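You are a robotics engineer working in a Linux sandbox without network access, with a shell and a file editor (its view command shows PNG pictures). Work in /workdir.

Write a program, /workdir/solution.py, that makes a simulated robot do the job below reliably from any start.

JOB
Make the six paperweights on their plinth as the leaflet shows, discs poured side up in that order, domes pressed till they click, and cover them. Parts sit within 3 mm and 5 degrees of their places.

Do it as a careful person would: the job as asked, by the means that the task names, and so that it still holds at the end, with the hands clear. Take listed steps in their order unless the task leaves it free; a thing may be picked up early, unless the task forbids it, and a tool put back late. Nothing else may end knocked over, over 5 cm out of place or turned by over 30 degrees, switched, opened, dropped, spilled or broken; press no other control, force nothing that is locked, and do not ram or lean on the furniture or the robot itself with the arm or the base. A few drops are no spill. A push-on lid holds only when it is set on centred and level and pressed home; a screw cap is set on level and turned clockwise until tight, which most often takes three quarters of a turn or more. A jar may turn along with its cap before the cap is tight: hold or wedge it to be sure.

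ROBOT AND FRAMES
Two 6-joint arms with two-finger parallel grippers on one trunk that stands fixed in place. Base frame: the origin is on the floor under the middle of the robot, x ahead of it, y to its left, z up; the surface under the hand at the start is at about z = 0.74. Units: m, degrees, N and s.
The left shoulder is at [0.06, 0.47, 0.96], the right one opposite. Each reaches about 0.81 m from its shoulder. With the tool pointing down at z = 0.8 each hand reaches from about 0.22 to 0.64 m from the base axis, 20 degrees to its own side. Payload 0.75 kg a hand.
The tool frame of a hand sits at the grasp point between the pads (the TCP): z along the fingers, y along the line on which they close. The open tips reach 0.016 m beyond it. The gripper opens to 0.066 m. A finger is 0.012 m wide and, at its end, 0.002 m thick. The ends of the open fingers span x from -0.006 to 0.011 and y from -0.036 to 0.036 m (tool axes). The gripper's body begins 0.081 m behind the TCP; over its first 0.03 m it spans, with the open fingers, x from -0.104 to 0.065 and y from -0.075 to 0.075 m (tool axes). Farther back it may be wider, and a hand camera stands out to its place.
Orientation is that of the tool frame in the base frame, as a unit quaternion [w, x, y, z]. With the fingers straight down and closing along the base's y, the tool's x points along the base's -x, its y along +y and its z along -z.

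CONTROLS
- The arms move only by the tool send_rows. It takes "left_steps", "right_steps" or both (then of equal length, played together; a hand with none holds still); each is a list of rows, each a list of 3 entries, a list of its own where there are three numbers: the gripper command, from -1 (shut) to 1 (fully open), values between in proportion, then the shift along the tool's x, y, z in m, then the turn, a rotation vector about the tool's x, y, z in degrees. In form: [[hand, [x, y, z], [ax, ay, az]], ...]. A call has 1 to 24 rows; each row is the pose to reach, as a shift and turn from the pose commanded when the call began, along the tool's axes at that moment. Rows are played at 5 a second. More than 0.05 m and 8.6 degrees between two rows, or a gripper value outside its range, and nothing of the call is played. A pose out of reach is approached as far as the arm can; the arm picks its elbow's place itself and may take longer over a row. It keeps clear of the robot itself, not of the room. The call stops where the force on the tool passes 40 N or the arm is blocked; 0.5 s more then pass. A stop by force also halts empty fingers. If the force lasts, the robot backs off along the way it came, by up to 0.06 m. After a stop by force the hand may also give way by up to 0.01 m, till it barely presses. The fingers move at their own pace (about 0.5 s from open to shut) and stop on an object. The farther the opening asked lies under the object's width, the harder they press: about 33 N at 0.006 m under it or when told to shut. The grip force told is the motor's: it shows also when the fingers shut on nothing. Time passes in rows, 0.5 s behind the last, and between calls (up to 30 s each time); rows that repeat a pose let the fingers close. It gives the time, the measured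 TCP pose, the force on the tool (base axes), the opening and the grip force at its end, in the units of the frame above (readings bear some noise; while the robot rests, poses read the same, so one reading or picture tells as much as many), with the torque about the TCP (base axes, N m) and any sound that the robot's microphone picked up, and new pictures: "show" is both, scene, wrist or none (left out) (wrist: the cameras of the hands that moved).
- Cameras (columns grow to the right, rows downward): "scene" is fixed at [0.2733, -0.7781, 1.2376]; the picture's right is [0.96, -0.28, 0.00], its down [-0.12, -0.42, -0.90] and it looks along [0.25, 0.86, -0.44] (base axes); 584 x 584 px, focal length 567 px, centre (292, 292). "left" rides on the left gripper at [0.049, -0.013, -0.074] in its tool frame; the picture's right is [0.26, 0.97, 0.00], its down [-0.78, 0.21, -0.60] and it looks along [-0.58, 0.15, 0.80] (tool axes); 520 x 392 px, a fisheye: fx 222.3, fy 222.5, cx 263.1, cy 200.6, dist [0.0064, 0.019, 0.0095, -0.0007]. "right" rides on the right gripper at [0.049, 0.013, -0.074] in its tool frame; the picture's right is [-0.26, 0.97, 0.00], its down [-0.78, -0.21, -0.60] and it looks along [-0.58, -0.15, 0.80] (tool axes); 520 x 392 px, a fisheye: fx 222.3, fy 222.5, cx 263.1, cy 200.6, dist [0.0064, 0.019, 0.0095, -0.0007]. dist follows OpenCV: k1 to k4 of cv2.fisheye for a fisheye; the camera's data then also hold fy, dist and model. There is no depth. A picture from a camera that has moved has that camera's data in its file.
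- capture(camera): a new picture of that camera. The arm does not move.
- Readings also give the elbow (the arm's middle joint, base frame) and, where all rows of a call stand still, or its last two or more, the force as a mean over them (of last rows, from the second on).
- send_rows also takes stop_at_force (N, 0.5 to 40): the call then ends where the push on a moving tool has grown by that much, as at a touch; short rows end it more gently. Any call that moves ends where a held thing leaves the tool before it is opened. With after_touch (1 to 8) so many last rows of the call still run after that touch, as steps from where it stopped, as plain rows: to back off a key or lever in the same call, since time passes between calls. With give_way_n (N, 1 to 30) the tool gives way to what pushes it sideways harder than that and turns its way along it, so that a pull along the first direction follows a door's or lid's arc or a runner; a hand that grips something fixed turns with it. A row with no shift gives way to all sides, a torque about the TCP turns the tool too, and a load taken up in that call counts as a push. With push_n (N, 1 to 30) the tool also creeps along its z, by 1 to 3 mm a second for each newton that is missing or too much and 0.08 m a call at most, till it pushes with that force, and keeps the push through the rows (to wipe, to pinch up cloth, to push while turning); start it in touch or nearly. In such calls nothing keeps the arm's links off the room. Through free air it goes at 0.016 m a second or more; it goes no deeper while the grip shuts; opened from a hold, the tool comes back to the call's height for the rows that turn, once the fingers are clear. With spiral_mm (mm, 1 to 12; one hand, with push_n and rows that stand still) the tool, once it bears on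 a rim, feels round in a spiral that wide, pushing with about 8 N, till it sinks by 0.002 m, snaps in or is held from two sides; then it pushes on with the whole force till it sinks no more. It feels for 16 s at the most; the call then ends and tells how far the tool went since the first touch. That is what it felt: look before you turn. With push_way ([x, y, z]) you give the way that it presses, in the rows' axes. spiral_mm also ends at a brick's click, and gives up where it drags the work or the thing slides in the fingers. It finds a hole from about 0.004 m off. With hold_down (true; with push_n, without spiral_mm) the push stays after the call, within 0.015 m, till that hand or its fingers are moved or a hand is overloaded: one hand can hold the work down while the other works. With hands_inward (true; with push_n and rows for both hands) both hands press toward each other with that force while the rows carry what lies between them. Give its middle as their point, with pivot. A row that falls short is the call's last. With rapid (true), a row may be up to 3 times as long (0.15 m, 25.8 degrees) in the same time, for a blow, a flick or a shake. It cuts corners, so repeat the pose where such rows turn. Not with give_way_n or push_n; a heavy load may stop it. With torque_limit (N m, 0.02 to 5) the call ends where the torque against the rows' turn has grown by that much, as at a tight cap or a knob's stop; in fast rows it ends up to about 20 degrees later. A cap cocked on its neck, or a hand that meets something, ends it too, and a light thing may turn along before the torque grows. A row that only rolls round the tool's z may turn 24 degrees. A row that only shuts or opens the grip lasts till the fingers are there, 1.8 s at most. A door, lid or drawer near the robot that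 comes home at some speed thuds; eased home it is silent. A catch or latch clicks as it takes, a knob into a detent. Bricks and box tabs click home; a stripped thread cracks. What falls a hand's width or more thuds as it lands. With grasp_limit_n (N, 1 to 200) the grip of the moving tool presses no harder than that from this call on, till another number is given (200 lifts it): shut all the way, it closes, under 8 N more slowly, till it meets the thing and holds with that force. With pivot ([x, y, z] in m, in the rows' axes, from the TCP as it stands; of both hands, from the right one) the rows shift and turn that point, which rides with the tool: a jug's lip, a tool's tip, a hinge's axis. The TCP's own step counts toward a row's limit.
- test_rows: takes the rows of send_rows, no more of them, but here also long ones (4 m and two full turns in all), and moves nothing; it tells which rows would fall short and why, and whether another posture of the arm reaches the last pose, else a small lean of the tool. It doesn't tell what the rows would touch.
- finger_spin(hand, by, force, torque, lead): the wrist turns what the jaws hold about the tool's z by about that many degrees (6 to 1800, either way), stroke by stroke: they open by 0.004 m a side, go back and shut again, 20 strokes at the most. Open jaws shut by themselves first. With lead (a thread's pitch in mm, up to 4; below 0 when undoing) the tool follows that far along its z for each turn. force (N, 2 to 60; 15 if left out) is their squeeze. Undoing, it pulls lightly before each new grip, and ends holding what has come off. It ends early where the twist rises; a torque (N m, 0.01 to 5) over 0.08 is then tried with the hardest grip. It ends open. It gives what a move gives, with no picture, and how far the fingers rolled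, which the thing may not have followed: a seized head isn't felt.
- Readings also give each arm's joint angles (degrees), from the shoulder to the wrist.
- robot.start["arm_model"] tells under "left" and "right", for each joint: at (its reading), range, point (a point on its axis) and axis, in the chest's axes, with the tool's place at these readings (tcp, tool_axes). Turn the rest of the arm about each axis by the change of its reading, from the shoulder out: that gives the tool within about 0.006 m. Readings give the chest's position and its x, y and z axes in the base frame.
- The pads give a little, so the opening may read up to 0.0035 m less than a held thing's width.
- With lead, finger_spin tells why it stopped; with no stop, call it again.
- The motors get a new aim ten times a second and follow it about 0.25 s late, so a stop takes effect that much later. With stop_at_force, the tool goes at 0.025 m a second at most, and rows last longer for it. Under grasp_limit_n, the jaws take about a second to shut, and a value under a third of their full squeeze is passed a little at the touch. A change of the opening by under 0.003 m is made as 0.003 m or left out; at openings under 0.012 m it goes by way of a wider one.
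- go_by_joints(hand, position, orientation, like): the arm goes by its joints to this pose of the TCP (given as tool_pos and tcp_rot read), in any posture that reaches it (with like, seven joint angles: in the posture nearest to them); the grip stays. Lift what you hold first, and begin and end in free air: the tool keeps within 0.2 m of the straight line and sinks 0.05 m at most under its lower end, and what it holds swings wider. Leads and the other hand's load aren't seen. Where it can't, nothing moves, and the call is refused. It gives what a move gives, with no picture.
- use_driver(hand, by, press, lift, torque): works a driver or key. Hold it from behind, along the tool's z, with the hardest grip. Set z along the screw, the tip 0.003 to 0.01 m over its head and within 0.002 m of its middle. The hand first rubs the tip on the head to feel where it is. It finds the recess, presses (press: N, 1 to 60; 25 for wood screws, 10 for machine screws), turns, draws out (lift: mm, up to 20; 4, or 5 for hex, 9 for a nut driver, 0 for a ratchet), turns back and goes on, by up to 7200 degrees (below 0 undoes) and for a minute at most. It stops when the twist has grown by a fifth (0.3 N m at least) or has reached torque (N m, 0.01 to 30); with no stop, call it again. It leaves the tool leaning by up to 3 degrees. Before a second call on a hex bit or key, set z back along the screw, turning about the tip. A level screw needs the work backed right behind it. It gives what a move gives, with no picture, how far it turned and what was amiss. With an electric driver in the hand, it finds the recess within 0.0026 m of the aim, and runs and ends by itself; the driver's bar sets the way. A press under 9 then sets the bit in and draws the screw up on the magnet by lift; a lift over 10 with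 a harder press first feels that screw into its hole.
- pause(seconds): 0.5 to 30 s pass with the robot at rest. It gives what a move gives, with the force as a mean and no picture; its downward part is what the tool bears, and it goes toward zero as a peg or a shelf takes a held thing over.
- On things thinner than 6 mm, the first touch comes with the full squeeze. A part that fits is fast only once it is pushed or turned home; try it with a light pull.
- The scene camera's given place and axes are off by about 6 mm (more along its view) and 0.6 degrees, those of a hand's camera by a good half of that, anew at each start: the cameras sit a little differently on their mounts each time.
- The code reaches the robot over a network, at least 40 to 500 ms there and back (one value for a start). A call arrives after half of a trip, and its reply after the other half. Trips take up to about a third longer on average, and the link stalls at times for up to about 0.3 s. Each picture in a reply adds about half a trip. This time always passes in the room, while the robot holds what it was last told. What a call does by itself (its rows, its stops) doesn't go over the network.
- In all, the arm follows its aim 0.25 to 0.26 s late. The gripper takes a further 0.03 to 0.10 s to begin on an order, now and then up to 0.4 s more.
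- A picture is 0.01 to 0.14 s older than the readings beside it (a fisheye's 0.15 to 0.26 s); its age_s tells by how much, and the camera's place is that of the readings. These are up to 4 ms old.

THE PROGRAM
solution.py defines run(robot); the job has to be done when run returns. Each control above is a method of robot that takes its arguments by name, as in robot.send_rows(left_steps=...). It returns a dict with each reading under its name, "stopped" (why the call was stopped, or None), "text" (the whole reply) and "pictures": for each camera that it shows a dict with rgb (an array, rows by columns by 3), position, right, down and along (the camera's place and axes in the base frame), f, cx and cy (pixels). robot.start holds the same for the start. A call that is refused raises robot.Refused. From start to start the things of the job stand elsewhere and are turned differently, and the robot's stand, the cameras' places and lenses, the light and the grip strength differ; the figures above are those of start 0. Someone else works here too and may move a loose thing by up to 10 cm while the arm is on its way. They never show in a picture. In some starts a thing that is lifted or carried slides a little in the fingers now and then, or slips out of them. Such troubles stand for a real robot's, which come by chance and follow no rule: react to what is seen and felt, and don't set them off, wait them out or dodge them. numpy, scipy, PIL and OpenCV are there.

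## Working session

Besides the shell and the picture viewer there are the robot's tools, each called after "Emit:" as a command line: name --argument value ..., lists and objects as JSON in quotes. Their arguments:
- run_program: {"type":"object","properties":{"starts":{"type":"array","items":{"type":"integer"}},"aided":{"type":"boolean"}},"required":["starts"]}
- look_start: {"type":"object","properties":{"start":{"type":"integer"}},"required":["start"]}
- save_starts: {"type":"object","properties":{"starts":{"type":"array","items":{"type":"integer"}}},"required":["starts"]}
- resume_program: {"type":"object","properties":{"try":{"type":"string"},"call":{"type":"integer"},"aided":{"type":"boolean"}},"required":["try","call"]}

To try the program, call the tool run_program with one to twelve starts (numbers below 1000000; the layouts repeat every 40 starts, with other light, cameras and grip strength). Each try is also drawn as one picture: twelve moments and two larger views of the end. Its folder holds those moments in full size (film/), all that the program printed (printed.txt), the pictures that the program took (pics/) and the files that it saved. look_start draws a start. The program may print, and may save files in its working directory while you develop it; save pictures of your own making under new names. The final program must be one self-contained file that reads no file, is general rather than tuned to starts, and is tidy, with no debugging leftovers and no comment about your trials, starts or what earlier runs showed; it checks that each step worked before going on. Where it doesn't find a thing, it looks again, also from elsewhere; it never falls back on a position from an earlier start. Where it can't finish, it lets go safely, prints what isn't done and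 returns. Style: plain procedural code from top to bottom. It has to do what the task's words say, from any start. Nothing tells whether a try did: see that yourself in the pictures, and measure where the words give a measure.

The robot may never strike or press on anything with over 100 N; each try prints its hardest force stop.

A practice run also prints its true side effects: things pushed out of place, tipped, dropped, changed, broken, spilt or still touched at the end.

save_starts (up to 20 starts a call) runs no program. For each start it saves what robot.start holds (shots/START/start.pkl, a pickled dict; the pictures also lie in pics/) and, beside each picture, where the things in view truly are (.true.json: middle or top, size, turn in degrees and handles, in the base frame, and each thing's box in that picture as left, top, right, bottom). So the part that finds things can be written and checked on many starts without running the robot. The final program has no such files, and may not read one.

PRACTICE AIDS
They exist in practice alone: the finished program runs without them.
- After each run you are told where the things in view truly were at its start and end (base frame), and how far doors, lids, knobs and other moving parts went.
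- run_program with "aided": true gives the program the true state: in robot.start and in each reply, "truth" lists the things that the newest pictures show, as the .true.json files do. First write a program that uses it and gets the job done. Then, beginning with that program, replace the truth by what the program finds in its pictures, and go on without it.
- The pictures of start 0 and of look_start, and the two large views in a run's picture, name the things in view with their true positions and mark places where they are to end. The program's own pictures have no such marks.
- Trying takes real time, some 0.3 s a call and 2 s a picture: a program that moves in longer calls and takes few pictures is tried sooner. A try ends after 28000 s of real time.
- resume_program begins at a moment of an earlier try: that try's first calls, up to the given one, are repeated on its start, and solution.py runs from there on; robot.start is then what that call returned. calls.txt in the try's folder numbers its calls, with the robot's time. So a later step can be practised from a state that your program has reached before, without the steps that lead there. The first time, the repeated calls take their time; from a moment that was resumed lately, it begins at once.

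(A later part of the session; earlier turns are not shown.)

Emit:
run_program --starts '[160,161,162,163,164,165,166,167,168,169,170,171]'

```text
start 160: the program ran to its end; ended at 1006 s after 414 calls; force stops 0; side effects: none; picture: runs/061_start160/film.png
truly, at the start (base frame, m): slate plinth middle [0.523, 0.032, 0.752], turned 6.0 degrees; metal setting middle [0.453, 0.274, 0.758], turned -90.0 degrees; teal poured disc middle [0.443, -0.295, 0.759], turned -88.0 degrees; metal setting middle [0.418, 0.2, 0.758], turned -96.0 degrees; orange poured disc middle [0.501, -0.293, 0.759], turned -88.0 degrees; metal setting middle [0.525, 0.274, 0.758], turned -90.0 degrees; purple poured disc middle [0.439, -0.171, 0.759], turned -88.0 degrees; metal setting middle [0.525, 0.202, 0.758], turned -90.0 degrees; yellow poured disc middle [0.499, -0.231, 0.759], turned -88.0 degrees; metal setting middle [0.597, 0.274, 0.758], turned -90.0 degrees; blue poured disc middle [0.497, -0.169, 0.759], turned -88.0 degrees; metal setting middle [0.597, 0.202, 0.758], turned -90.0 degrees; pink poured disc middle [0.441, -0.233, 0.759], turned -88.0 degrees; clear cover middle [0.624, -0.227, 0.784], turned -88.0 degrees; glass dome middle [0.416, 0.413, 0.76], turned 28.0 degrees; glass dome middle [0.453, 0.346, 0.76], turned -90.0 degrees
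truly, at the end (base frame, m): slate plinth middle [0.349, 0.027, 0.752], turned 7.0 degrees; teal poured disc middle [0.421, 0.001, 0.775], turned -58.0 degrees; metal setting middle [0.347, 0.059, 0.77], turned -116.0 degrees; orange poured disc middle [0.355, -0.007, 0.775], turned -55.0 degrees; metal setting middle [0.411, 0.067, 0.77], turned -116.0 degrees; purple poured disc middle [0.289, -0.014, 0.775], turned -62.0 degrees; metal setting middle [0.289, -0.014, 0.77], turned -124.0 degrees; yellow poured disc middle [0.411, 0.068, 0.775], turned -58.0 degrees; metal setting middle [0.355, -0.007, 0.77], turned -136.0 degrees; blue poured disc middle [0.346, 0.059, 0.775], turned -61.0 degrees; metal setting middle [0.42, 0.002, 0.77], turned -118.0 degrees; clear cover middle [0.349, 0.029, 0.791], turned 7.0 degrees; glass dome middle [0.279, 0.051, 0.784], turned -26.0 degrees; glass dome middle [0.347, 0.059, 0.784], turned -129.0 degrees; glass dome middle [0.411, 0.067, 0.784], turned -131.0 degrees; glass dome middle [0.289, -0.014, 0.784], turned -142.0 degrees

start 161: the program ran to its end; ended at 858 s after 394 calls; force stops 0; side effects: none; picture: runs/061_start161/film.png
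truly, at the start (base frame, m): slate plinth middle [0.546, -0.033, 0.752], turned -76.0 degrees; metal setting middle [0.503, 0.224, 0.758], turned -90.0 degrees; teal poured disc middle [0.49, -0.357, 0.759], turned -90.0 degrees; metal setting middle [0.503, 0.152, 0.758], turned -90.0 degrees; orange poured disc middle [0.548, -0.357, 0.759], turned -90.0 degrees; metal setting middle [0.575, 0.224, 0.758], turned -90.0 degrees; purple poured disc middle [0.49, -0.233, 0.759], turned -90.0 degrees; metal setting middle [0.575, 0.152, 0.758], turned -90.0 degrees; yellow poured disc middle [0.548, -0.295, 0.759], turned -90.0 degrees; metal setting middle [0.647, 0.224, 0.758], turned -90.0 degrees; blue poured disc middle [0.548, -0.233, 0.759], turned -90.0 degrees; metal setting middle [0.676, 0.156, 0.758], turned -114.0 degrees; pink poured disc middle [0.49, -0.295, 0.759], turned -90.0 degrees; clear cover middle [0.673, -0.295, 0.784], turned -90.0 degrees; glass dome middle [0.48, 0.386, 0.76], turned -172.0 degrees; glass dome middle [0.503, 0.296, 0.76], turned -90.0 degrees
truly, at the end (base frame, m): slate plinth middle [0.296, -0.003, 0.752], turned -87.0 degrees; metal setting middle [0.267, -0.072, 0.77], turned -125.0 degrees; teal poured disc middle [0.325, 0.064, 0.775], turned -41.0 degrees; metal setting middle [0.264, -0.006, 0.77], turned -124.0 degrees; orange poured disc middle [0.33, -0.001, 0.775], turned -38.0 degrees; metal setting middle [0.26, 0.06, 0.77], turned -126.0 degrees; purple poured disc middle [0.331, -0.069, 0.775], turned -16.0 degrees; metal setting middle [0.331, -0.069, 0.77], turned -120.0 degrees; yellow poured disc middle [0.26, 0.06, 0.775], turned -39.0 degrees; metal setting middle [0.329, -0.001, 0.77],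 turned -129.0 degrees; blue poured disc middle [0.265, -0.005, 0.775], turned -32.0 degrees; metal setting middle [0.325, 0.064, 0.77], turned -142.0 degrees; pink poured disc middle [0.268, -0.072, 0.775], turned -46.0 degrees; clear cover middle [0.295, -0.003, 0.791], turned -86.0 degrees; glass dome middle [0.267, -0.072, 0.784], turned 135.0 degrees; glass dome middle [0.264, -0.006, 0.784], turned -150.0 degrees

start 162: the program ran to its end; ended at 824 s after 402 calls; force stops 0; side effects: none; picture: runs/061_start162/film.png
truly, at the start (base frame, m): slate plinth middle [0.533, 0.018, 0.752], turned -162.0 degrees; metal setting middle [0.553, 0.274, 0.758], turned -90.0 degrees; teal poured disc middle [0.54, -0.307, 0.759], turned -90.0 degrees; metal setting middle [0.553, 0.202, 0.758], turned -90.0 degrees; orange poured disc middle [0.598, -0.307, 0.759], turned -90.0 degrees; metal setting middle [0.625, 0.274, 0.758], turned -90.0 degrees; purple poured disc middle [0.54, -0.183, 0.759], turned -90.0 degrees; metal setting middle [0.634, 0.192, 0.758], turned 149.0 degrees; yellow poured disc middle [0.598, -0.245, 0.759], turned -90.0 degrees; metal setting middle [0.697, 0.274, 0.758], turned -90.0 degrees; blue poured disc middle [0.598, -0.183, 0.759], turned -90.0 degrees; metal setting middle [0.725, 0.194, 0.758], turned 44.0 degrees; pink poured disc middle [0.54, -0.245, 0.759], turned -90.0 degrees; clear cover middle [0.723, -0.245, 0.784], turned -90.0 degrees; glass dome middle [0.521, 0.418, 0.76], turned -135.0 degrees; glass dome middle [0.508, 0.343, 0.758], turned 126.0 degrees
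truly, at the end (base frame, m): slate plinth middle [0.329, 0.003, 0.752], turned -157.0 degrees; metal setting middle [0.256, 0.006, 0.77], turned -136.0 degrees; teal poured disc middle [0.401, -0.001, 0.775], turned -70.0 degrees; metal setting middle [0.317, 0.032, 0.77], turned -123.0 degrees; orange poured disc middle [0.343, -0.029, 0.775], turned -65.0 degrees; metal setting middle [0.376, 0.058, 0.77], turned -123.0 degrees; purple poured disc middle [0.283, -0.054, 0.775], turned -60.0 degrees; metal setting middle [0.282, -0.055, 0.77], turned 107.0 degrees; yellow poured disc middle [0.376, 0.058, 0.775], turned -53.0 degrees; metal setting middle [0.343, -0.028, 0.77], turned -132.0 degrees; blue poured disc middle [0.317, 0.031, 0.775], turned -58.0 degrees; metal setting middle [0.401, 0.0, 0.77], turned 13.0 degrees; pink poured disc middle [0.257, 0.006, 0.775], turned -48.0 degrees; clear cover middle [0.33, 0.002, 0.791], turned 24.0 degrees; glass dome middle [0.256, 0.006, 0.784], turned 164.0 degrees; glass dome middle [0.317, 0.032, 0.784], turned 67.0 degrees

start 163: the program ran to its end; ended at 902 s after 438 calls; force stops 0; side effects: none; picture: runs/061_start163/film.png
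truly, at the start (base frame, m): slate plinth middle [0.592, -0.038, 0.752], turned -76.0 degrees; metal setting middle [0.517, 0.219, 0.758], turned 16.0 degrees; teal poured disc middle [0.54, -0.357, 0.759], turned -90.0 degrees; metal setting middle [0.553, 0.152, 0.758], turned -90.0 degrees; orange poured disc middle [0.598, -0.357, 0.759], turned -90.0 degrees; metal setting middle [0.604, 0.218, 0.758], turned 24.0 degrees; purple poured disc middle [0.54, -0.233, 0.759], turned -90.0 degrees; metal setting middle [0.625, 0.152, 0.758], turned -90.0 degrees; yellow poured disc middle [0.598, -0.295, 0.759], turned -90.0 degrees; metal setting middle [0.697, 0.224, 0.758], turned -90.0 degrees; blue poured disc middle [0.598, -0.233, 0.759], turned -90.0 degrees; metal setting middle [0.697, 0.152, 0.758], turned -90.0 degrees; pink poured disc middle [0.54, -0.295, 0.759], turned -90.0 degrees; clear cover middle [0.723, -0.295, 0.784], turned -90.0 degrees; glass dome middle [0.52, 0.394, 0.758], turned -5.0 degrees; glass dome middle [0.519, 0.306, 0.76], turned -139.0 degrees
truly, at the end (base frame, m): slate plinth middle [0.296, -0.007, 0.752], turned -89.0 degrees; metal setting middle [0.264, -0.075, 0.77], turned -24.0 degrees; teal poured disc middle [0.327, 0.061, 0.775], turned -53.0 degrees; metal setting middle [0.262, -0.009, 0.77], turned -121.0 degrees; orange poured disc middle [0.329, -0.008, 0.775], turned -39.0 degrees; metal setting middle [0.261, 0.058, 0.77], turned -18.0 degrees; purple poured disc middle [0.332, -0.073, 0.775], turned -64.0 degrees; metal setting middle [0.332, -0.073, 0.77], turned -127.0 degrees; yellow poured disc middle [0.261, 0.059, 0.775], turned -41.0 degrees; metal setting middle [0.328, -0.007, 0.77],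 turned -129.0 degrees; blue poured disc middle [0.262, -0.009, 0.775], turned -41.0 degrees; metal setting middle [0.328, 0.06, 0.77], turned -125.0 degrees; pink poured disc middle [0.263, -0.075, 0.775], turned -46.0 degrees; clear cover middle [0.297, -0.007, 0.791], turned -89.0 degrees; glass dome middle [0.264, -0.075, 0.784], turned -48.0 degrees; glass dome middle [0.262, -0.009, 0.784], turned 175.0 degrees

start 164: the program ran to its end; ended at 788 s after 368 calls; force stops 0; side effects: none; picture: runs/061_start164/film.png
truly, at the start (base frame, m): slate plinth middle [0.488, -0.052, 0.752], turned -2.0 degrees; metal setting middle [0.483, 0.231, 0.758], turned 106.0 degrees; teal poured disc middle [0.483, -0.341, 0.759], turned -96.0 degrees; metal setting middle [0.498, 0.152, 0.758], turned -90.0 degrees; orange poured disc middle [0.541, -0.348, 0.759], turned -96.0 degrees; metal setting middle [0.569, 0.225, 0.758], turned -90.0 degrees; purple poured disc middle [0.496, -0.218, 0.759], turned -96.0 degrees; metal setting middle [0.57, 0.153, 0.758], turned -90.0 degrees; yellow poured disc middle [0.547, -0.286, 0.759], turned -96.0 degrees; metal setting middle [0.641, 0.225, 0.758], turned -90.0 degrees; blue poured disc middle [0.554, -0.225, 0.759], turned -96.0 degrees; metal setting middle [0.652, 0.142, 0.758], turned -66.0 degrees; pink poured disc middle [0.49, -0.28, 0.759], turned -96.0 degrees; clear cover middle [0.672, -0.3, 0.784], turned -96.0 degrees; glass dome middle [0.496, 0.368, 0.76], turned -90.0 degrees; glass dome middle [0.497, 0.296, 0.76], turned -90.0 degrees
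truly, at the end (base frame, m): slate plinth middle [0.337, -0.008, 0.752], turned -4.0 degrees; metal setting middle [0.402, -0.046, 0.77], turned 79.0 degrees; teal poured disc middle [0.275, 0.028, 0.775], turned -45.0 degrees; metal setting middle [0.336, -0.042, 0.77], turned -115.0 degrees; orange poured disc middle [0.34, 0.025, 0.775], turned -52.0 degrees; metal setting middle [0.268, -0.037, 0.77], turned -127.0 degrees; metal setting middle [0.407, 0.019, 0.77], turned -106.0 degrees; yellow poured disc middle [0.268, -0.037, 0.775], turned -48.0 degrees; metal setting middle [0.34, 0.024, 0.77], turned -125.0 degrees; blue poured disc middle [0.336, -0.042, 0.775], turned -34.0 degrees; metal setting middle [0.275, 0.028, 0.77], turned -101.0 degrees; pink poured disc middle [0.402, -0.046, 0.775], turned -68.0 degrees; clear cover middle [0.338, -0.007, 0.791], turned -4.0 degrees; glass dome middle [0.402, -0.046, 0.784], turned -133.0 degrees; glass dome middle [0.336, -0.042, 0.784], turned -130.0 degrees; glass dome middle [0.407, 0.019, 0.784], turned -113.0 degrees

start 165: the program ran to its end; ended at 674 s after 359 calls; force stops 18, the hardest at 56 N; side effects: none; picture: runs/061_start165/film.png
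truly, at the start (base frame, m): slate plinth middle [0.45, -0.015, 0.752], turned 7.0 degrees; metal setting middle [0.426, 0.266, 0.758], turned -25.0 degrees; teal poured disc middle [0.44, -0.307, 0.759], turned -90.0 degrees; metal setting middle [0.407, 0.195, 0.756], turned -1.0 degrees; orange poured disc middle [0.498, -0.307, 0.759], turned -90.0 degrees; metal setting middle [0.525, 0.274, 0.758], turned -90.0 degrees; purple poured disc middle [0.44, -0.183, 0.759], turned -90.0 degrees; metal setting middle [0.525, 0.202, 0.758], turned -90.0 degrees; yellow poured disc middle [0.498, -0.245, 0.759], turned -90.0 degrees; metal setting middle [0.592, 0.256, 0.758], turned -111.0 degrees; blue poured disc middle [0.498, -0.183, 0.759], turned -90.0 degrees; metal setting middle [0.622, 0.174, 0.758], turned 145.0 degrees; pink poured disc middle [0.44, -0.245, 0.759], turned -90.0 degrees; clear cover middle [0.623, -0.245, 0.784], turned -90.0 degrees; glass dome middle [0.417, 0.423, 0.76], turned -101.0 degrees; glass dome middle [0.453, 0.346, 0.76], turned -90.0 degrees
truly, at the end (base frame, m): slate plinth middle [0.347, 0.005, 0.752], turned 5.0 degrees; metal setting middle [0.279, 0.032, 0.77], turned -55.0 degrees; teal poured disc middle [0.44, -0.307, 0.759], turned -90.0 degrees; metal setting middle [0.319, 0.316, 0.749], turned -20.0 degrees; orange poured disc middle [0.498, -0.307, 0.759], turned -90.0 degrees; metal setting middle [0.525, 0.274, 0.758], turned -90.0 degrees; purple poured disc middle [0.44, -0.183, 0.759], turned -90.0 degrees; metal setting middle [0.525, 0.202, 0.758], turned -90.0 degrees; yellow poured disc middle [0.498, -0.245, 0.759], turned -90.0 degrees; metal setting middle [0.592, 0.256, 0.758], turned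 -111.0 degrees; blue poured disc middle [0.498, -0.183, 0.759], turned -90.0 degrees; metal setting middle [0.622, 0.174, 0.758], turned 145.0 degrees; pink poured disc middle [0.44, -0.245, 0.759], turned -90.0 degrees; clear cover middle [0.623, -0.245, 0.784], turned -90.0 degrees; glass dome middle [0.417, 0.423, 0.76], turned -101.0 degrees; glass dome middle [0.453, 0.346, 0.76], turned -90.0 degrees
Stopped: the setting of the pink paperweight could not be placed. Not done: pink setting, blue setting, yellow setting, purple setting, orange setting, teal setting, pink disc, blue disc, yellow disc, purple disc, orange disc, teal disc, pink dome, blue dome, yellow dome, purple dome, orange dome, teal dome, cover.

start 166: the program ran to its end; ended at 771 s after 358 calls; force stops 0; side effects: none; picture: runs/061_start166/film.png
truly, at the start (base frame, m): slate plinth middle [0.477, 0.003, 0.752], turned -85.0 degrees; metal setting middle [0.413, 0.28, 0.758], turned -153.0 degrees; teal poured disc middle [0.44, -0.311, 0.759], turned -89.0 degrees; metal setting middle [0.444, 0.21, 0.758], turned -164.0 degrees; orange poured disc middle [0.498, -0.309, 0.759], turned -89.0 degrees; metal setting middle [0.497, 0.284, 0.758], turned -72.0 degrees; purple poured disc middle [0.438, -0.187, 0.759], turned -89.0 degrees; metal setting middle [0.523, 0.21, 0.758], turned -85.0 degrees; yellow poured disc middle [0.497, -0.248, 0.759], turned -89.0 degrees; metal setting middle [0.588, 0.288, 0.758], turned -85.0 degrees; blue poured disc middle [0.496, -0.186, 0.759], turned -89.0 degrees; metal setting middle [0.607, 0.194, 0.758], turned 152.0 degrees; pink poured disc middle [0.439, -0.249, 0.759], turned -89.0 degrees; clear cover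 middle [0.622, -0.245, 0.784], turned -89.0 degrees; glass dome middle [0.432, 0.418, 0.76], turned -85.0 degrees; glass dome middle [0.438, 0.347, 0.76], turned -85.0 degrees
truly, at the end (base frame, m): slate plinth middle [0.32, 0.006, 0.752], turned -82.0 degrees; metal setting middle [0.298, -0.065, 0.77], turned 167.0 degrees; teal poured disc middle [0.345, 0.075, 0.775], turned -49.0 degrees; metal setting middle [0.289, 0.001, 0.77], turned 164.0 degrees; orange poured disc middle [0.355, 0.01, 0.775], turned -44.0 degrees; metal setting middle [0.278, 0.066, 0.77], turned -109.0 degrees; purple poured disc middle [0.362, -0.056, 0.775], turned -71.0 degrees; metal setting middle [0.363, -0.056, 0.77], turned -116.0 degrees; yellow poured disc middle [0.278, 0.066, 0.775], turned -49.0 degrees; metal setting middle [0.354, 0.01, 0.77], turned -122.0 degrees; blue poured disc middle [0.289, 0.0, 0.775], turned -59.0 degrees; metal setting middle [0.345, 0.075, 0.77], turned 126.0 degrees; pink poured disc middle [0.299, -0.065, 0.775], turned -59.0 degrees; clear cover middle [0.32, 0.006, 0.791], turned -81.0 degrees; glass dome middle [0.298, -0.065, 0.784], turned -143.0 degrees; glass dome middle [0.289, 0.001, 0.784], turned -132.0 degrees

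start 167: the program ran to its end; ended at 812 s after 394 calls; force stops 0; side effects: none; picture: runs/061_start167/film.png
truly, at the start (base frame, m): slate plinth middle [0.526, 0.005, 0.752], turned 10.0 degrees; metal setting middle [0.432, 0.278, 0.758], turned 128.0 degrees; teal poured disc middle [0.434, -0.318, 0.759], turned -93.0 degrees; metal setting middle [0.429, 0.192, 0.758], turned 74.0 degrees; orange poured disc middle [0.492, -0.32, 0.759], turned -93.0 degrees; metal setting middle [0.525, 0.274, 0.758], turned -90.0 degrees; purple poured disc middle [0.44, -0.194, 0.759], turned -93.0 degrees; metal setting middle [0.549, 0.195, 0.758], turned 122.0 degrees; yellow poured disc middle [0.495, -0.259, 0.759], turned -93.0 degrees; metal setting middle [0.597, 0.274, 0.758], turned -90.0 degrees; blue poured disc middle [0.498, -0.197, 0.759], turned -93.0 degrees; metal setting middle [0.642, 0.211, 0.756], turned -32.0 degrees; pink poured disc middle [0.437, -0.256, 0.759], turned -93.0 degrees; clear cover middle [0.62, -0.264, 0.784], turned -93.0 degrees; glass dome middle [0.434, 0.41, 0.76], turned 81.0 degrees; glass dome middle [0.453, 0.346, 0.76], turned -90.0 degrees
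truly, at the end (base frame, m): slate plinth middle [0.343, 0.007, 0.752], turned 16.0 degrees; metal setting middle [0.272, 0.021, 0.77], turned 93.0 degrees; teal poured disc middle [0.414, -0.006, 0.775], turned -61.0 degrees; metal setting middle [0.334, 0.04, 0.77], turned 53.0 degrees; orange poured disc middle [0.35, -0.026, 0.775], turned -56.0 degrees; metal setting middle [0.398, 0.056, 0.77], turned -122.0 degrees; purple poured disc middle [0.288, -0.044, 0.775], turned -74.0 degrees; metal setting middle [0.288, -0.043, 0.77], turned 84.0 degrees; yellow poured disc middle [0.398, 0.055, 0.775], turned -61.0 degrees; metal setting middle [0.351, -0.026, 0.77], turned -131.0 degrees; blue poured disc middle [0.334, 0.04, 0.775], turned -63.0 degrees; metal setting middle [0.414, -0.006, 0.77], turned -76.0 degrees; pink poured disc middle [0.272, 0.021, 0.775], turned -54.0 degrees; clear cover middle [0.343, 0.007, 0.791], turned 16.0 degrees; glass dome middle [0.272, 0.021, 0.784], turned 26.0 degrees; glass dome middle [0.334, 0.04, 0.784], turned -132.0 degrees

start 168: the program ran to its end; ended at 636 s after 268 calls; force stops 0; side effects: none; picture: runs/061_start168/film.png
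truly, at the start (base frame, m): slate plinth middle [0.52, -0.047, 0.752], turned -87.0 degrees; metal setting middle [0.503, 0.224, 0.758], turned -90.0 degrees; teal poured disc middle [0.49, -0.357, 0.759], turned -90.0 degrees; metal setting middle [0.503, 0.152, 0.758], turned -90.0 degrees; orange poured disc middle [0.548, -0.357, 0.759], turned -90.0 degrees; metal setting middle [0.575, 0.224, 0.758], turned -90.0 degrees; purple poured disc middle [0.49, -0.233, 0.759], turned -90.0 degrees; metal setting middle [0.575, 0.152, 0.758], turned -90.0 degrees; yellow poured disc middle [0.548, -0.295, 0.759], turned -90.0 degrees; metal setting middle [0.647, 0.224, 0.758], turned -90.0 degrees; blue poured disc middle [0.548, -0.233, 0.759], turned -90.0 degrees; metal setting middle [0.697, 0.133, 0.755], turned 133.0 degrees; pink poured disc middle [0.49, -0.295, 0.759], turned -90.0 degrees; clear cover middle [0.673, -0.295, 0.784], turned -90.0 degrees; glass dome middle [0.503, 0.368, 0.76], turned -90.0 degrees; glass dome middle [0.503, 0.296, 0.76], turned -90.0 degrees
truly, at the end (base frame, m): slate plinth middle [0.301, -0.002, 0.752], turned -89.0 degrees; metal setting middle [0.268, -0.067, 0.77], turned -127.0 degrees; teal poured disc middle [0.49, -0.357, 0.759], turned -90.0 degrees; metal setting middle [0.267, -0.001, 0.77], turned -120.0 degrees; orange poured disc middle [0.548, -0.357, 0.759], turned -90.0 degrees; metal setting middle [0.268, 0.064, 0.77], turned -126.0 degrees; purple poured disc middle [0.267, -0.067, 0.775], turned -54.0 degrees; metal setting middle [0.334, -0.066, 0.77], turned -121.0 degrees; yellow poured disc middle [0.268, 0.065, 0.775], turned -42.0 degrees; metal setting middle [0.335, -0.002, 0.77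], turned -127.0 degrees; blue poured disc middle [0.267, -0.001, 0.775], turned -47.0 degrees; metal setting middle [0.334, 0.066, 0.77], turned 47.0 degrees; pink poured disc middle [0.261, -0.059, 0.783], turned -41.0 degrees; clear cover middle [0.673, -0.295, 0.784], turned -90.0 degrees; glass dome middle [0.503, 0.368, 0.76], turned -90.0 degrees; glass dome middle [0.503, 0.296, 0.76], turned -90.0 degrees
Stopped: no loose purple disc was found. Not done: purple disc, orange disc, teal disc, pink dome, blue dome, yellow dome, purple dome, orange dome, teal dome, cover.

start 169: the program ran to its end; ended at 827 s after 373 calls; force stops 0; side effects: none; picture: runs/061_start169/film.png
truly, at the start (base frame, m): slate plinth middle [0.526, 0.084, 0.752], turned 153.0 degrees; metal setting middle [0.43, 0.322, 0.758], turned 104.0 degrees; teal poured disc middle [0.439, -0.269, 0.759], turned -92.0 degrees; metal setting middle [0.419, 0.253, 0.758], turned 125.0 degrees; orange poured disc middle [0.497, -0.271, 0.759], turned -92.0 degrees; metal setting middle [0.525, 0.324, 0.758], turned -90.0 degrees; purple poured disc middle [0.444, -0.145, 0.759], turned -92.0 degrees; metal setting middle [0.525, 0.252, 0.758], turned -90.0 degrees; yellow poured disc middle [0.499, -0.209, 0.759], turned -92.0 degrees; metal setting middle [0.597, 0.324, 0.758], turned -90.0 degrees; blue poured disc middle [0.502, -0.147, 0.759], turned -92.0 degrees; metal setting middle [0.618, 0.244, 0.758], turned -55.0 degrees; pink poured disc middle [0.441, -0.207, 0.759], turned -92.0 degrees; clear cover middle [0.624, -0.215, 0.784], turned -92.0 degrees; glass dome middle [0.453, 0.468, 0.76], turned -90.0 degrees; glass dome middle [0.43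, 0.402, 0.76], turned -65.0 degrees
truly, at the end (base frame, m): slate plinth middle [0.343, 0.012, 0.752], turned 163.0 degrees; metal setting middle [0.334, -0.021, 0.77], turned 66.0 degrees; teal poured disc middle [0.29, 0.059, 0.775], turned -51.0 degrees; metal setting middle [0.398, -0.04, 0.77], turned 99.0 degrees; orange poured disc middle [0.353, 0.042, 0.775], turned -54.0 degrees; metal setting middle [0.416, 0.023, 0.77], turned -124.0 degrees; purple poured disc middle [0.417, 0.022, 0.775], turned -80.0 degrees; metal setting middle [0.271, -0.002, 0.77], turned -128.0 degrees; yellow poured disc middle [0.271, -0.002, 0.775], turned -64.0 degrees; metal setting middle [0.353, 0.042, 0.77], turned -131.0 degrees; blue poured disc middle [0.334, -0.021, 0.775], turned -76.0 degrees; metal setting middle [0.29, 0.06, 0.77], turned -95.0 degrees; pink poured disc middle [0.397, -0.04, 0.775], turned -75.0 degrees; clear cover middle [0.344, 0.012, 0.791], turned -16.0 degrees; glass dome middle [0.334, -0.021, 0.784], turned -151.0 degrees; glass dome middle [0.398, -0.04, 0.784], turned -110.0 degrees

start 170: the program ran to its end; ended at 770 s after 370 calls; force stops 0; side effects: none; picture: runs/061_start170/film.png
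truly, at the start (base frame, m): slate plinth middle [0.491, 0.001, 0.752], turned -19.0 degrees; metal setting middle [0.441, 0.278, 0.758], turned -30.0 degrees; teal poured disc middle [0.438, -0.329, 0.759], turned -92.0 degrees; metal setting middle [0.421, 0.202, 0.758], turned 41.0 degrees; orange poured disc middle [0.496, -0.331, 0.759], turned -92.0 degrees; metal setting middle [0.531, 0.261, 0.758], turned -2.0 degrees; purple poured disc middle [0.443, -0.205, 0.759], turned -92.0 degrees; metal setting middle [0.525, 0.202, 0.758], turned -90.0 degrees; yellow poured disc middle [0.498, -0.269, 0.759], turned -92.0 degrees; metal setting middle [0.597, 0.274, 0.758], turned -90.0 degrees; blue poured disc middle [0.501, -0.207, 0.759], turned -92.0 degrees; metal setting middle [0.605, 0.173, 0.758], turned 28.0 degrees; pink poured disc middle [0.44, -0.267, 0.759], turned -92.0 degrees; clear cover middle [0.623, -0.273, 0.784], turned -92.0 degrees; glass dome middle [0.453, 0.418, 0.76], turned -90.0 degrees; glass dome middle [0.453, 0.346, 0.76], turned -90.0 degrees
truly, at the end (base frame, m): slate plinth middle [0.346, 0.003, 0.752], turned -17.0 degrees; metal setting middle [0.4, -0.05, 0.77], turned -70.0 degrees; teal poured disc middle [0.293, 0.052, 0.775], turned -45.0 degrees; metal setting middle [0.336, -0.029, 0.77], turned 17.0 degrees; orange poured disc middle [0.355, 0.033, 0.775], turned -56.0 degrees; metal setting middle [0.274, -0.011, 0.77], turned -28.0 degrees; purple poured disc middle [0.419, 0.013, 0.775], turned -82.0 degrees; metal setting middle [0.356, 0.033, 0.77], turned -141.0 degrees; yellow poured disc middle [0.274, -0.011, 0.775], turned -52.0 degrees; metal setting middle [0.293, 0.053, 0.77], turned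 -134.0 degrees; blue poured disc middle [0.336, -0.029, 0.775], turned -66.0 degrees; metal setting middle [0.419, 0.014, 0.77], turned 7.0 degrees; pink poured disc middle [0.4, -0.049, 0.775], turned -73.0 degrees; clear cover middle [0.345, 0.003, 0.791], turned -17.0 degrees; glass dome middle [0.4, -0.05, 0.784], turned -139.0 degrees; glass dome middle [0.336, -0.029, 0.784], turned -135.0 degrees

start 171: the program ran to its end; ended at 756 s after 354 calls; force stops 0; side effects: none; picture: runs/061_start171/film.png
truly, at the start (base frame, m): slate plinth middle [0.468, -0.035, 0.752], turned -63.0 degrees; metal setting middle [0.455, 0.221, 0.758], turned -87.0 degrees; teal poured disc middle [0.435, -0.36, 0.759], turned -93.0 degrees; metal setting middle [0.459, 0.15, 0.758], turned -87.0 degrees; orange poured disc middle [0.493, -0.364, 0.759], turned -93.0 degrees; metal setting middle [0.527, 0.225, 0.758], turned -87.0 degrees; purple poured disc middle [0.443, -0.237, 0.759], turned -93.0 degrees; metal setting middle [0.531, 0.153, 0.758], turned -87.0 degrees; yellow poured disc middle [0.497, -0.302, 0.759], turned -93.0 degrees; metal setting middle [0.599, 0.229, 0.758], turned -87.0 degrees; blue poured disc middle [0.501, -0.24, 0.759], turned -93.0 degrees; metal setting middle [0.635, 0.127, 0.758], turned 22.0 degrees; pink poured disc middle [0.439, -0.298, 0.759], turned -93.0 degrees; clear cover middle [0.622, -0.309, 0.784], turned -93.0 degrees; glass dome middle [0.447, 0.365, 0.76], turned -87.0 degrees; glass dome middle [0.451, 0.293, 0.76], turned -87.0 degrees
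truly, at the end (base frame, m): slate plinth middle [0.344, -0.016, 0.752], turned -61.0 degrees; metal setting middle [0.347, -0.091, 0.77], turned -115.0 degrees; teal poured disc middle [0.342, 0.057, 0.775], turned -50.0 degrees; metal setting middle [0.315, -0.033, 0.77], turned -111.0 degrees; orange poured disc middle [0.375, -0.001, 0.775], turned -48.0 degrees; metal setting middle [0.284, 0.025, 0.77], turned -122.0 degrees; purple poured disc middle [0.406, -0.058, 0.775], turned -79.0 degrees; metal setting middle [0.406, -0.058, 0.77], turned -113.0 degrees; yellow poured disc middle [0.284, 0.025, 0.775], turned -50.0 degrees; metal setting middle [0.375, 0.0, 0.77], turned -118.0 degrees; blue poured disc middle [0.314, -0.033, 0.775], turned -61.0 degrees; metal setting middle [0.342, 0.057, 0.77], turned -5.0 degrees; pink poured disc middle [0.346, -0.091, 0.775], turned -60.0 degrees; clear cover middle [0.344, -0.016, 0.791], turned -61.0 degrees; glass dome middle [0.347, -0.091, 0.784], turned -134.0 degrees; glass dome middle [0.315, -0.033, 0.784], turned -127.0 degrees
```

```bash
cd /workdir; cat dev/sum.sh; bash dev/sum.sh 061 2>&1 | cut -c1-200 | head -80
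```

```text
#!/bin/bash
# sum.sh run : setbacks and oddities
for d in /workdir/runs/$1*; do echo "== $d"; grep "SETBACK\|SLIP\|placed False\|DRIFT\|nudge\|closer\|REPLY [^N]" $d/log.txt | sed 's/(the readings are.*pose//; s/-\?[0-9.]*e-[01][0-9]/0/g' | cut -c1-${W:-170}; done
== /workdir/runs/061_start160
c120 v44 SETBACK the setting does not go in
== /workdir/runs/061_start161
c131 v45 SETBACK the setting needs another grip
c208 v73 closer orange [549.9 -361.4 752.2] 0.75 5.8
c299 v99 SETBACK the dome is not where it was seen
== /workdir/runs/061_start162
c125 v44 SETBACK the setting needs another grip
c206 v72 closer orange [595.6 -308.1 752.5] 0.704 13.2
== /workdir/runs/061_start163
c110 v35 SETBACK the setting needs another grip
c149 v49 SETBACK the setting needs another grip
c236 v79 closer orange [600.8 -351.9 755.7] 0.673 0.57
== /workdir/runs/061_start164
c163 v61 closer yellow [543.3 -277.5 755.2] 0.7 13.9
c192 v72 closer orange [536.7 -340.2 754.8] 0.577 0.105
c264 v94 SETBACK the dome is not where it was seen
== /workdir/runs/061_start165
c53 v22 placed False setting pink setting (0.407 171 [-2.03 -0.48 0.19] 0) (0.549 171 [-3.32 -1.15 2.39] 5.1)
c54 v23 placed False setting pink setting (0.414 172 [-2.04 -0.37 -0.13] 0) (0.531 173 [-3.21 -1.16 2.40] 5.0)
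c55 v24 placed False setting pink setting (0.45 165 [-2.00 -0.43 -0.34] 0) (0.608 168 [-3.84 -0.98 1.99] 6.3)
c56 v25 SETBACK the setting is not where it was seen
c58 v27 closer setting [279.8 46.9 777.4] 0.553 1.3
c60 v29 SETBACK the setting is not where it was seen
c62 v31 closer setting [256.5 71.8 768.5] 0.29 0.302
c63 v32 closer setting [344.7 48.1 760.7] 0.423 0.461
c64 v33 closer setting [285.6 -24.1 760.9] 0.453 0.637
c65 v34 SETBACK the setting is not where it was seen
c67 v36 closer setting [285.8 -23.6 762.3] 0.436 0.536
c68 v37 closer setting [344.5 46.8 763.4] 0.634 8.4
c69 v38 SETBACK the setting is not where it was seen
c71 v40 closer setting [410.1 53.3 759.8] 0.436 0.33
c72 v41 closer setting [351.7 -18.7 760.5] 0.453 0.491
c73 v42 SETBACK the setting is not where it was seen
c75 v44 closer setting [351.4 -18.5 761.7] 0.419 1.3
c76 v45 closer setting [416.5 -12.4 761.3] 0.448 0.803
c77 v46 closer setting [223.8 -21.7 738.0] 0.0891 0.342
c108 v55 REPLY stopped in row 4 (left hand): the force on the tool passed its limit at 40 N  is now the measured one) (-1.7 3.7 1.6)
c117 v58 REPLY stopped in row 4 (left hand): the force on the tool passed its limit at 40 N  is now the measured one) (-2.3 3.7 1.4)
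c123 v61 SETBACK the setting does not go in
c126 v61 DRIFT [-0.32 2.30 0.21 0.43 -0.50 -0.68]
c127 v61 REPLY stopped in row 4 (left hand): the force on the tool passed its limit at 41 N  is now the measured one) (1.6 -0.9 2.1)
c134 v62 DRIFT [0.31 2.24 -0.09 -0.10 0.14 -0.04]
c135 v63 DRIFT [-0.22 2.22 -0.07 0.40 0.18 -0.06]
c150 v66 REPLY stopped in row 4 (left hand): the force on the tool passed its limit at 40 N  is now the measured one) (-2.8 3.6 4.2)
c156 v69 SETBACK the setting does not go in
c160 v69 REPLY stopped in row 2 (left hand): the force on the tool passed its limit at 56 N  is now the measured one) (-3.3 1.0 1.6)
c167 v70 DRIFT [-0.23 2.26 0.33 0.00 -0.37 -0.53]
c168 v71 DRIFT [0.13 2.39 0.01 -0.40 0.05 0.21]
c185 v75 REPLY stopped in row 4 (left hand): the force on the tool passed its limit at 40 N  is now the measured one) (-2.5 4.4 1.3)
c188 v77 SETBACK the setting does not go in
c192 v77 REPLY stopped in row 3 (left hand): the force on the tool passed its limit at 49 N  is now the measured one) (1.4 -1.2 -0.7)
c199 v78 DRIFT [0.39 2.12 -0.21 0.21 0.18 -0.25]
c200 v79 DRIFT [-0.16 2.07 -0.19 -0.10 0.30 0.26]
c216 v82 REPLY stopped in row 4 (left hand): the force on the tool passed its limit at 40 N  is now the measured one) (-2.0 5.3 2.1)
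c219 v83 REPLY stopped in row 4 (left hand): the force on the tool passed its limit at 40 N  is now the measured one) (-1.9 4.3 2.1)
c222 v85 SETBACK the setting does not go in
c226 v85 REPLY stopped in row 2 (left hand): the force on the tool passed its limit at 52 N  is now the measured one) (0.8 -1.3 7.7)
c233 v86 DRIFT [0.68 2.22 -0.21 -0.39 0.03 1.06]
c234 v87 DRIFT [-0.11 2.49 -0.18 0.36 0.16 -0.49]
c249 v90 REPLY stopped in row 4 (left hand): the force on the tool passed its limit at 42 N  is now the measured one) (-3.7 5.1 1.3)
c255 v93 SETBACK the setting does not go in
c259 v93 REPLY stopped in row 2 (left hand): the force on the tool passed its limit at 54 N  is now the measured one) (-4.8 2.2 5.1)
c266 v94 DRIFT [0.62 2.19 -0.15 0.10 -0.21 -0.05]
c267 v95 DRIFT [-0.31 2.10 0.02 0.44 -0.10 -0.31]
c280 v98 REPLY stopped in row 4 (left hand): the force on the tool passed its limit at 40 N  is now the measured one) (-2.2 4.7 1.7)
c286 v101 SETBACK the setting does not go in
c290 v101 REPLY stopped in row 3 (left hand): the force on the tool passed its limit at 50 N  is now the measured one) (0.3 -0.7 3.8)
c297 v102 DRIFT [0.22 1.97 0.19 0.50 -0.34 -0.77]
c298 v103 DRIFT [-0.15 2.12 -0.20 0.39 0.25 -0.35]
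c310 v106 REPLY stopped in row 4 (left hand): the force on the tool passed its limit at 40 N  is now the measured one) (-2.4 4.4 1.0)
c316 v109 SETBACK the setting does not go in
c320 v109 REPLY stopped in row 3 (left hand): the force on the tool passed its limit at 48 N  is now the measured one) (-3.6 1.2 2.0)
c327 v110 DRIFT [0.42 1.82 0.26 0.11 -0.22 -0.15]
c328 v111 DRIFT [0.35 1.94 0.11 -0.07 -0.27 0.27]
c345 v115 REPLY stopped in row 4 (left hand): the force on the tool passed its limit at 40 N  is now the measured one) (-1.6 3.1 4.3)
c348 v117 SETBACK the setting does not go in
c352 v117 REPLY stopped in row 3 (left hand): the force on the tool passed its limit at 51 N  is now the measured one) (-4.5 1.6 5.1)
== /workdir/runs/061_start166
c142 v53 closer yellow [493.7 -234.6 755.5] 0.681 0.524
```

```bash
cd /workdir; grep -v "   miss" runs/061_start165/log.txt | cut -c1-260 | sed 's/(the readings are from after the stop); the commanded pose is now the measured one//g' | head -120
```

```text
c0 v-1 ANCHOR right [-0.01 0.21 0.07 -0.00 -0.00 -0.02]
c2 v-1 ANCHOR left [0.00 0.29 -0.02 0.04 -0.00 0.03]
c4 v0 eye left 0.753 [4.54 -0.49 -7.67]
c4 v0 search ((0.697 323 9.8) (0.69 323 10.1) (0.687 323 9.8) (0.449 331 4.6))
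c4 v0 joints left [-0.22 0.30 -2.04 1.07 -0.59] [448.7 -7.60 -173.2] rms [0.18]
c5 v1 sight 0.686 355 [0.70 -1.76 -0.27]
c5 v1 joints left [-0.35 0.47 -2.75 1.06 1.05] [452.6 -6.24 -171.7] rms [0.17 0.25]
c6 v2 sight 0.679 375 [0.78 0.33 0.29]
c6 v2 joints left [-0.23 0.27 -2.80 1.16 1.17] [453.4 -6.20 -171.6] rms [0.16 0.33 0.35]
c7 v3 pinch 0.105 285 [-5.33 -2.06 0.91] (-29.9 -0) 0.022
c8 v4 search ((0.685 324 13.7) (0.675 324 13.0) (0.682 324 13.3) (0.148 382 2.7))
c8 v4 joints left [-0.61 1.05 -2.70 0.56 1.07] [437.4 45.1 -175.1] rms [0.32 0.39 0.38 0.44]
c9 v5 pinch 0.673 274 [0.70 -0.13 -0.39] (53.0 -0) 0.022
c13 v5 drag [-21.1 2.65 0.32] 4.5 0.0221
c14 v5 drag [-42.8 1.52 0.42] 4.6 0.0219
c15 v5 drag [-61.2 -9.43 0.14] 4.9 0.0221
c16 v5 drag [-90.8 -26.4 0.04] 3.6 0.0221
c17 v5 drag [-103.0 -33.0 0.27] 3.6 0.0217
c21 v6 search ((0.644 397 10.1) (0.646 397 9.8) (0.642 397 10.0) (0.206 372 2.5))
c21 v6 joints left [-0.58 0.99 -2.82 0.63 1.19] [349.5 14.4 -174.3] rms [0.32 0.35 0.37 0.47 0.31]
c22 v7 sight 0.708 324 [0.05 -1.44 -0.93]
c22 v7 joints left [-0.65 1.04 -2.94 0.79 1.41] [349.6 14.2 -174.0] rms [0.28 0.24 0.38 0.60 0.27 0.38]
c23 v8 sight 0.693 326 [0.46 -0.67 -0.30]
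c23 v8 joints left [-0.64 1.02 -2.88 0.79 1.31] [349.6 13.6 -174.1] rms [0.26 0.25 0.39 0.61 0.30 0.44 0.34]
c24 v9 sight 0.685 369 [1.08 -0.32 0.02]
c24 v9 joints left [-0.52 0.81 -2.77 0.91 1.22] [349.7 12.9 -174.2] rms [0.23 0.31 0.37 0.64 0.37 0.58 0.25 0.58]
c27 v10 eye right 0.798 [3.42 0.91 -3.00]
c27 v10 search ((0.658 343 22.5) (0.639 345 21.9) (0.646 345 20.3) (0.464 265 2.8))
c27 v10 joints right [-0.10 -0.19 0.70 -0.33 0.14] [347.7 7.03 -174.8] rms [0.06]
c28 v11 sight 0.73 362 [-0.03 0.18 -1.51]
c28 v11 joints right [-0.50 0.38 0.72 -0.49 0.15] [346.8 6.01 -174.8] rms [0.35 0.36]
c29 v12 sight 0.711 312 [0.55 0.20 -0.35]
c29 v12 joints right [-0.62 0.59 0.70 -0.67 -0.04] [347.2 6.09 -174.6] rms [0.42 0.31 0.21]
c30 v13 sight 0.725 319 [-0.41 -0.44 -0.40]
c30 v13 joints right [-0.55 0.44 0.69 -0.55 0.12] [347.1 5.98 -174.8] rms [0.46 0.29 0.28 0.29]
c31 v13 ===== setting pink
c32 v14 survey setting ((dome [446.4 352.6 756.1] 0.535) (dome [592.6 359.6 742.7] 0.458) (dome [518.3 355.9 749.0] 0.448) (setting [522.9 212.7 745.6] 0.461) (setting [421.5 273.6 747.2] 0.549) (setting [402.0 200.9 743.4] 0.469) (setting [513.3 284.3 750.1] 
c33 v15 hover setting  0.476 188 [1.06 1.45 0.79] [422.6 275.1 748.0] tilt 0.535 (3.95e-16 -0) (0.0173 0.0565 0.476 0.504)
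c36 v15 shut [1.17 -0.10 1.25] 40.9 plan [1.64 0.10 20.8]
c37 v16    held 0.394 185 [1.67 0.28 20.0] tilt [-0.52 9.77 0.08]
c37 v16    plinth 0.693 162 [-0.25 1.79 -1.40] tilt 0.285
c37 v16 gap setting pink [4.05 -0.94 27.9]
c38 v16 start 10.0 (0.103 9.7) [3.07 -0.38 12.1]
c41 v17    held 0.359 185 [1.94 0.37 20.0] tilt [-0.40 9.38 0.13]
c41 v17    plinth 0.67 140 [0.17 -0.54 0.53] tilt 0.255
c41 v17 gap setting pink [0.00 0.43 3.09]
c41 v17 stroke 3 along -0.00146 off 0.426 depth 3.7 tilt 9.4
c43 v18    held 0.376 185 [2.53 0.15 19.6] tilt [-0.41 6.53 0.12]
c43 v18    plinth 0.666 141 [0.08 -0.02 -0.13] tilt 0.265
c43 v18 gap setting pink [-1.14 0.28 3.94]
c43 v18 stroke 5.5 along 1.1 off 1.2 depth 1.9 tilt 6.5
c45 v19    held 0.36 184 [2.85 0.14 19.4] tilt [-0.51 5.38 0.12]
c45 v19    plinth 0.672 142 [0.08 -0.17 -0.09] tilt 0.257
c45 v19 gap setting pink [-1.84 -0.03 4.25]
c45 v19 stroke 8 along 1.8 off 1.8 depth 1.1 tilt 5.4
c46 v20    held 0.403 184 [1.79 0.35 20.4] tilt [-0.39 11.4 0.28]
c46 v20    plinth 0.69 163 [-0.22 0.42 0.27] tilt 0.318
c46 v20 gap setting pink [3.82 1.44 22.9]
c47 v20 start 10.0 (0.123 11.3) [3.14 0.87 10.9]
c50 v21    held 0.373 184 [2.50 0.12 19.8] tilt [-0.06 7.06 0.21]
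c50 v21    plinth 0.653 147 [0.25 -0.08 -0.48] tilt 0.173
c50 v21 gap setting pink [-0.38 1.89 3.55]
c50 v21 stroke 3 along 0.391 off 1.9 depth 2.4 tilt 7.1
c53 v22    plinth 0.645 288 [-0.79 -0.17 1.15] tilt 0.0841
c53 v22 placed False setting pink setting (0.407 171 [-2.03 -0.48 0.19] 1.71e-06) (0.549 171 [-3.32 -1.15 2.39] 5.1)
c54 v23    plinth 0.689 290 [-0.01 0.35 -0.63] tilt 0.409
c54 v23 placed False setting pink setting (0.414 172 [-2.04 -0.37 -0.13] 1.71e-06) (0.531 173 [-3.21 -1.16 2.40] 5.0)
c55 v24    plinth 0.654 336 [-0.29 -0.16 0.17] tilt 0.418
c55 v24 placed False setting pink setting (0.45 165 [-2.00 -0.43 -0.34] 1.91e-06) (0.608 168 [-3.84 -0.98 1.99] 6.3)
c55 v24 ===== setting pink
c56 v25 hover setting  0.327 189 [-0.82 0.35 -0.55] [282.5 42.0 762.3] tilt 0.841 (59.9 2.7) (0.0322 0.0858 0.327 0.551)
c56 v25 SETBACK the setting is not where it was seen
c56 v25 ===== setting pink
c57 v26 survey setting ((setting [225.7 -19.3 738.8] 0.296) (setting [279.1 44.9 773.5] 0.471) (setting [452.1 -176.1 737.0] 0.408) (setting [342.0 49.4 766.1] 0.31) (setting [401.8 56.8 767.1] 0.282) (setting [407.8 -4.99 766.6] 0.257) (setting [285.0 -17.6 7
c58 v27 closer setting [279.8 46.9 777.4] 0.553 1.3
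c59 v28 hover setting  0.582 191 [3.96 -4.35 -13.8] [283.8 42.6 763.5] tilt 7.6 (2.17e-15 2.0) (0.00951 0.0746 0.582 0.525)
c60 v29 hover setting  0.324 188 [-4.56 -2.74 1.62] [279.2 39.9 765.1] tilt 1.4 (75.0 1.9) (0.0741 0.128 0.324 0.558)
c60 v29 SETBACK the setting is not where it was seen
c60 v29 ===== setting pink
c61 v30 survey setting ((setting [224.5 -16.4 740.6] 0.251) (setting [278.4 46.1 782.6] 0.524) (setting [341.9 49.8 762.6] 0.306) (setting [450.8 -172.3 740.7] 0.389) (setting [347.6 -12.6 765.3] 0.283) (setting [402.5 57.1 766.8] 0.277) (setting [285.3 -19.8 
c62 v31 closer setting [256.5 71.8 768.5] 0.29 0.302
c63 v32 closer setting [344.7 48.1 760.7] 0.423 0.461
c64 v33 closer setting [285.6 -24.1 760.9] 0.453 0.637
c65 v34 hover setting  0.345 191 [0.08 -0.34 -4.76] [285.7 -24.4 756.2] tilt 0.612 (7.71e-16 2.0) (0.00698 0.0274 0.345 0.512)
c65 v34 SETBACK the setting is not where it was seen
c65 v34 ===== setting pink
c66 v35 survey setting ((setting [226.1 -20.6 745.5] 0.301) (setting [279.4 39.5 773.8] 0.503) (setting [342.6 46.2 762.8] 0.382) (setting [404.4 53.0 765.3] 0.307) (setting [454.3 -177.6 736.2] 0.413) (setting [285.8 -23.3 764.8] 0.409) (setting [348.5 -16.4 
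c67 v36 closer setting [285.8 -23.6 762.3] 0.436 0.536
c68 v37 closer setting [344.5 46.8 763.4] 0.634 8.4
c69 v38 hover setting  0.405 191 [-0.93 2.07 -4.08] [343.6 48.9 759.3] tilt 12.4 (5.01e-16 6.0) (0.00872 0.0302 0.405 0.53)
c69 v38 SETBACK the setting is not where it was seen
c69 v38 ===== setting pink
c70 v39 survey setting ((setting [229.8 -16.8 742.7] 0.338) (setting [279.1 38.2 748.9] 0.596) (setting [406.6 55.4 763.4] 0.322) (setting [344.3 48.6 763.9] 0.4) (setting [506.2 -166.9 742.8] 0.448) (setting [451.3 -175.6 738.9] 0.372) (setting [287.9 -21.7 7
c71 v40 closer setting [410.1 53.3 759.8] 0.436 0.33
c72 v41 closer setting [351.7 -18.7 760.5] 0.453 0.491
c73 v42 hover setting  0.343 190 [-0.87 -0.15 -2.31] [350.8 -18.8 758.2] tilt 0.517 (2.29e-15 6.0) (0.00746 0.0288 0.343 0.519)
c73 v42 SETBACK the setting is not where it was seen
c73 v42 ===== setting pink
c74 v43 survey setting ((setting [344.6 45.4 767.6] 0.446) (setting [231.5 -21.8 745.7] 0.344) (setting [505.6 -168.0 742.3] 0.435) (setting [407.8 51.8 763.4] 0.377) (setting [444.0 -166.1 746.8] 0.371) (setting [409.2 -11.0 772.2] 0.333) (setting [351.2 -17.
c75 v44 closer setting [351.4 -18.5 761.7] 0.419 1.3
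c76 v45 closer setting [416.5 -12.4 761.3] 0.448 0.803
c77 v46 closer setting [223.8 -21.7 738.0] 0.0891 0.342
c78 v47 survey setting ((dome [446.6 353.4 752.7] 0.455) (dome [592.3 359.9 743.2] 0.454) (dome [517.6 355.7 750.3] 0.45) (setting [523.5 212.8 744.3] 0.449) (setting [402.0 201.2 744.7] 0.455) (setting [521.2 284.6 747.6] 0.397) (setting [589.5 268.6 744.8] 0
c79 v48 hover setting  0.592 176 [6.04 2.63 2.31] [408.1 203.9 747.0] tilt 21.2 (-4.28e-16 -0) (0.00854 0.11 0.592 0.871)
c80 v49 hover setting  0.376 189 [-0.06 0.63 -0.33] [408.0 204.5 746.7] tilt 20.5 (30.1 17.4) (0.0837 0.182 0.376 0.392)
c83 v49 shut [-0.98 -1.10 -0.56] 40.8 plan [4.23 2.04 22.8]
c84 v50    held 0.395 186 [3.06 0.53 22.4] tilt [0.27 10.8 -0.04]
c84 v50    plinth 0.675 165 [0.36 0.10 -0.55] tilt 0.144
c84 v50 gap setting pink [3.51 -0.64 25.5]
c90 v50 start 10.0 (-0.271 10.5) [7.19 -1.41 19.8]
c93 v51    held 0.422 184 [4.63 1.09 19.8] tilt [4.07 1.54 -0.72]
c93 v51    plinth 0.621 167 [-0.02 -0.13 0.05] tilt 0.194
c93 v51 gap setting pink [6.37 -1.41 20.4]
c93 v51 stroke 3 along -6.4 off 6.5 depth -15.4 tilt 4.4
c95 v52    held 0.418 184 [4.18 1.19 20.2] tilt [4.40 3.75 -0.71]
c95 v52    plinth 0.629 168 [-0.08 0.19 0.27] tilt 0.31
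c95 v52 gap setting pink [7.53 -1.42 19.3]
c95 v52 stroke 5.5 along -7.5 off 7.7 depth -13.8 tilt 5.8
c97 v53    held 0.437 184 [4.21 1.27 19.9] tilt [5.49 2.24 -0.74]
c97 v53    plinth 0.618 167 [0.27 0.01 0.10] tilt 0.149
```

```bash
cd /workdir; cat dev/sh.py; python3 dev/sh.py 061_start165 70 4 17 19 21 22 23 24 25 28 29 34 38 42
```

```text
# sh.py run half nc n1 n2 ... : sheet of views with their fits
exec(open('/workdir/dev/lib.py').read())
V,K=load_run(sys.argv[1]); half=int(sys.argv[2]); ims=[]
for n in map(int,sys.argv[4:]):
    fits=[]
    for k in K:
        if k['n']==n and k['tag'] in('gap','placed','hover','fit'): fits=k.get('fits') or [k['fit']]
    ims.append(overlay(get_view(V[n]),fits,S=max(1,round(170/half)) if half else 1,box=half or None,text=n))
sheet(ims,int(sys.argv[3]))
```

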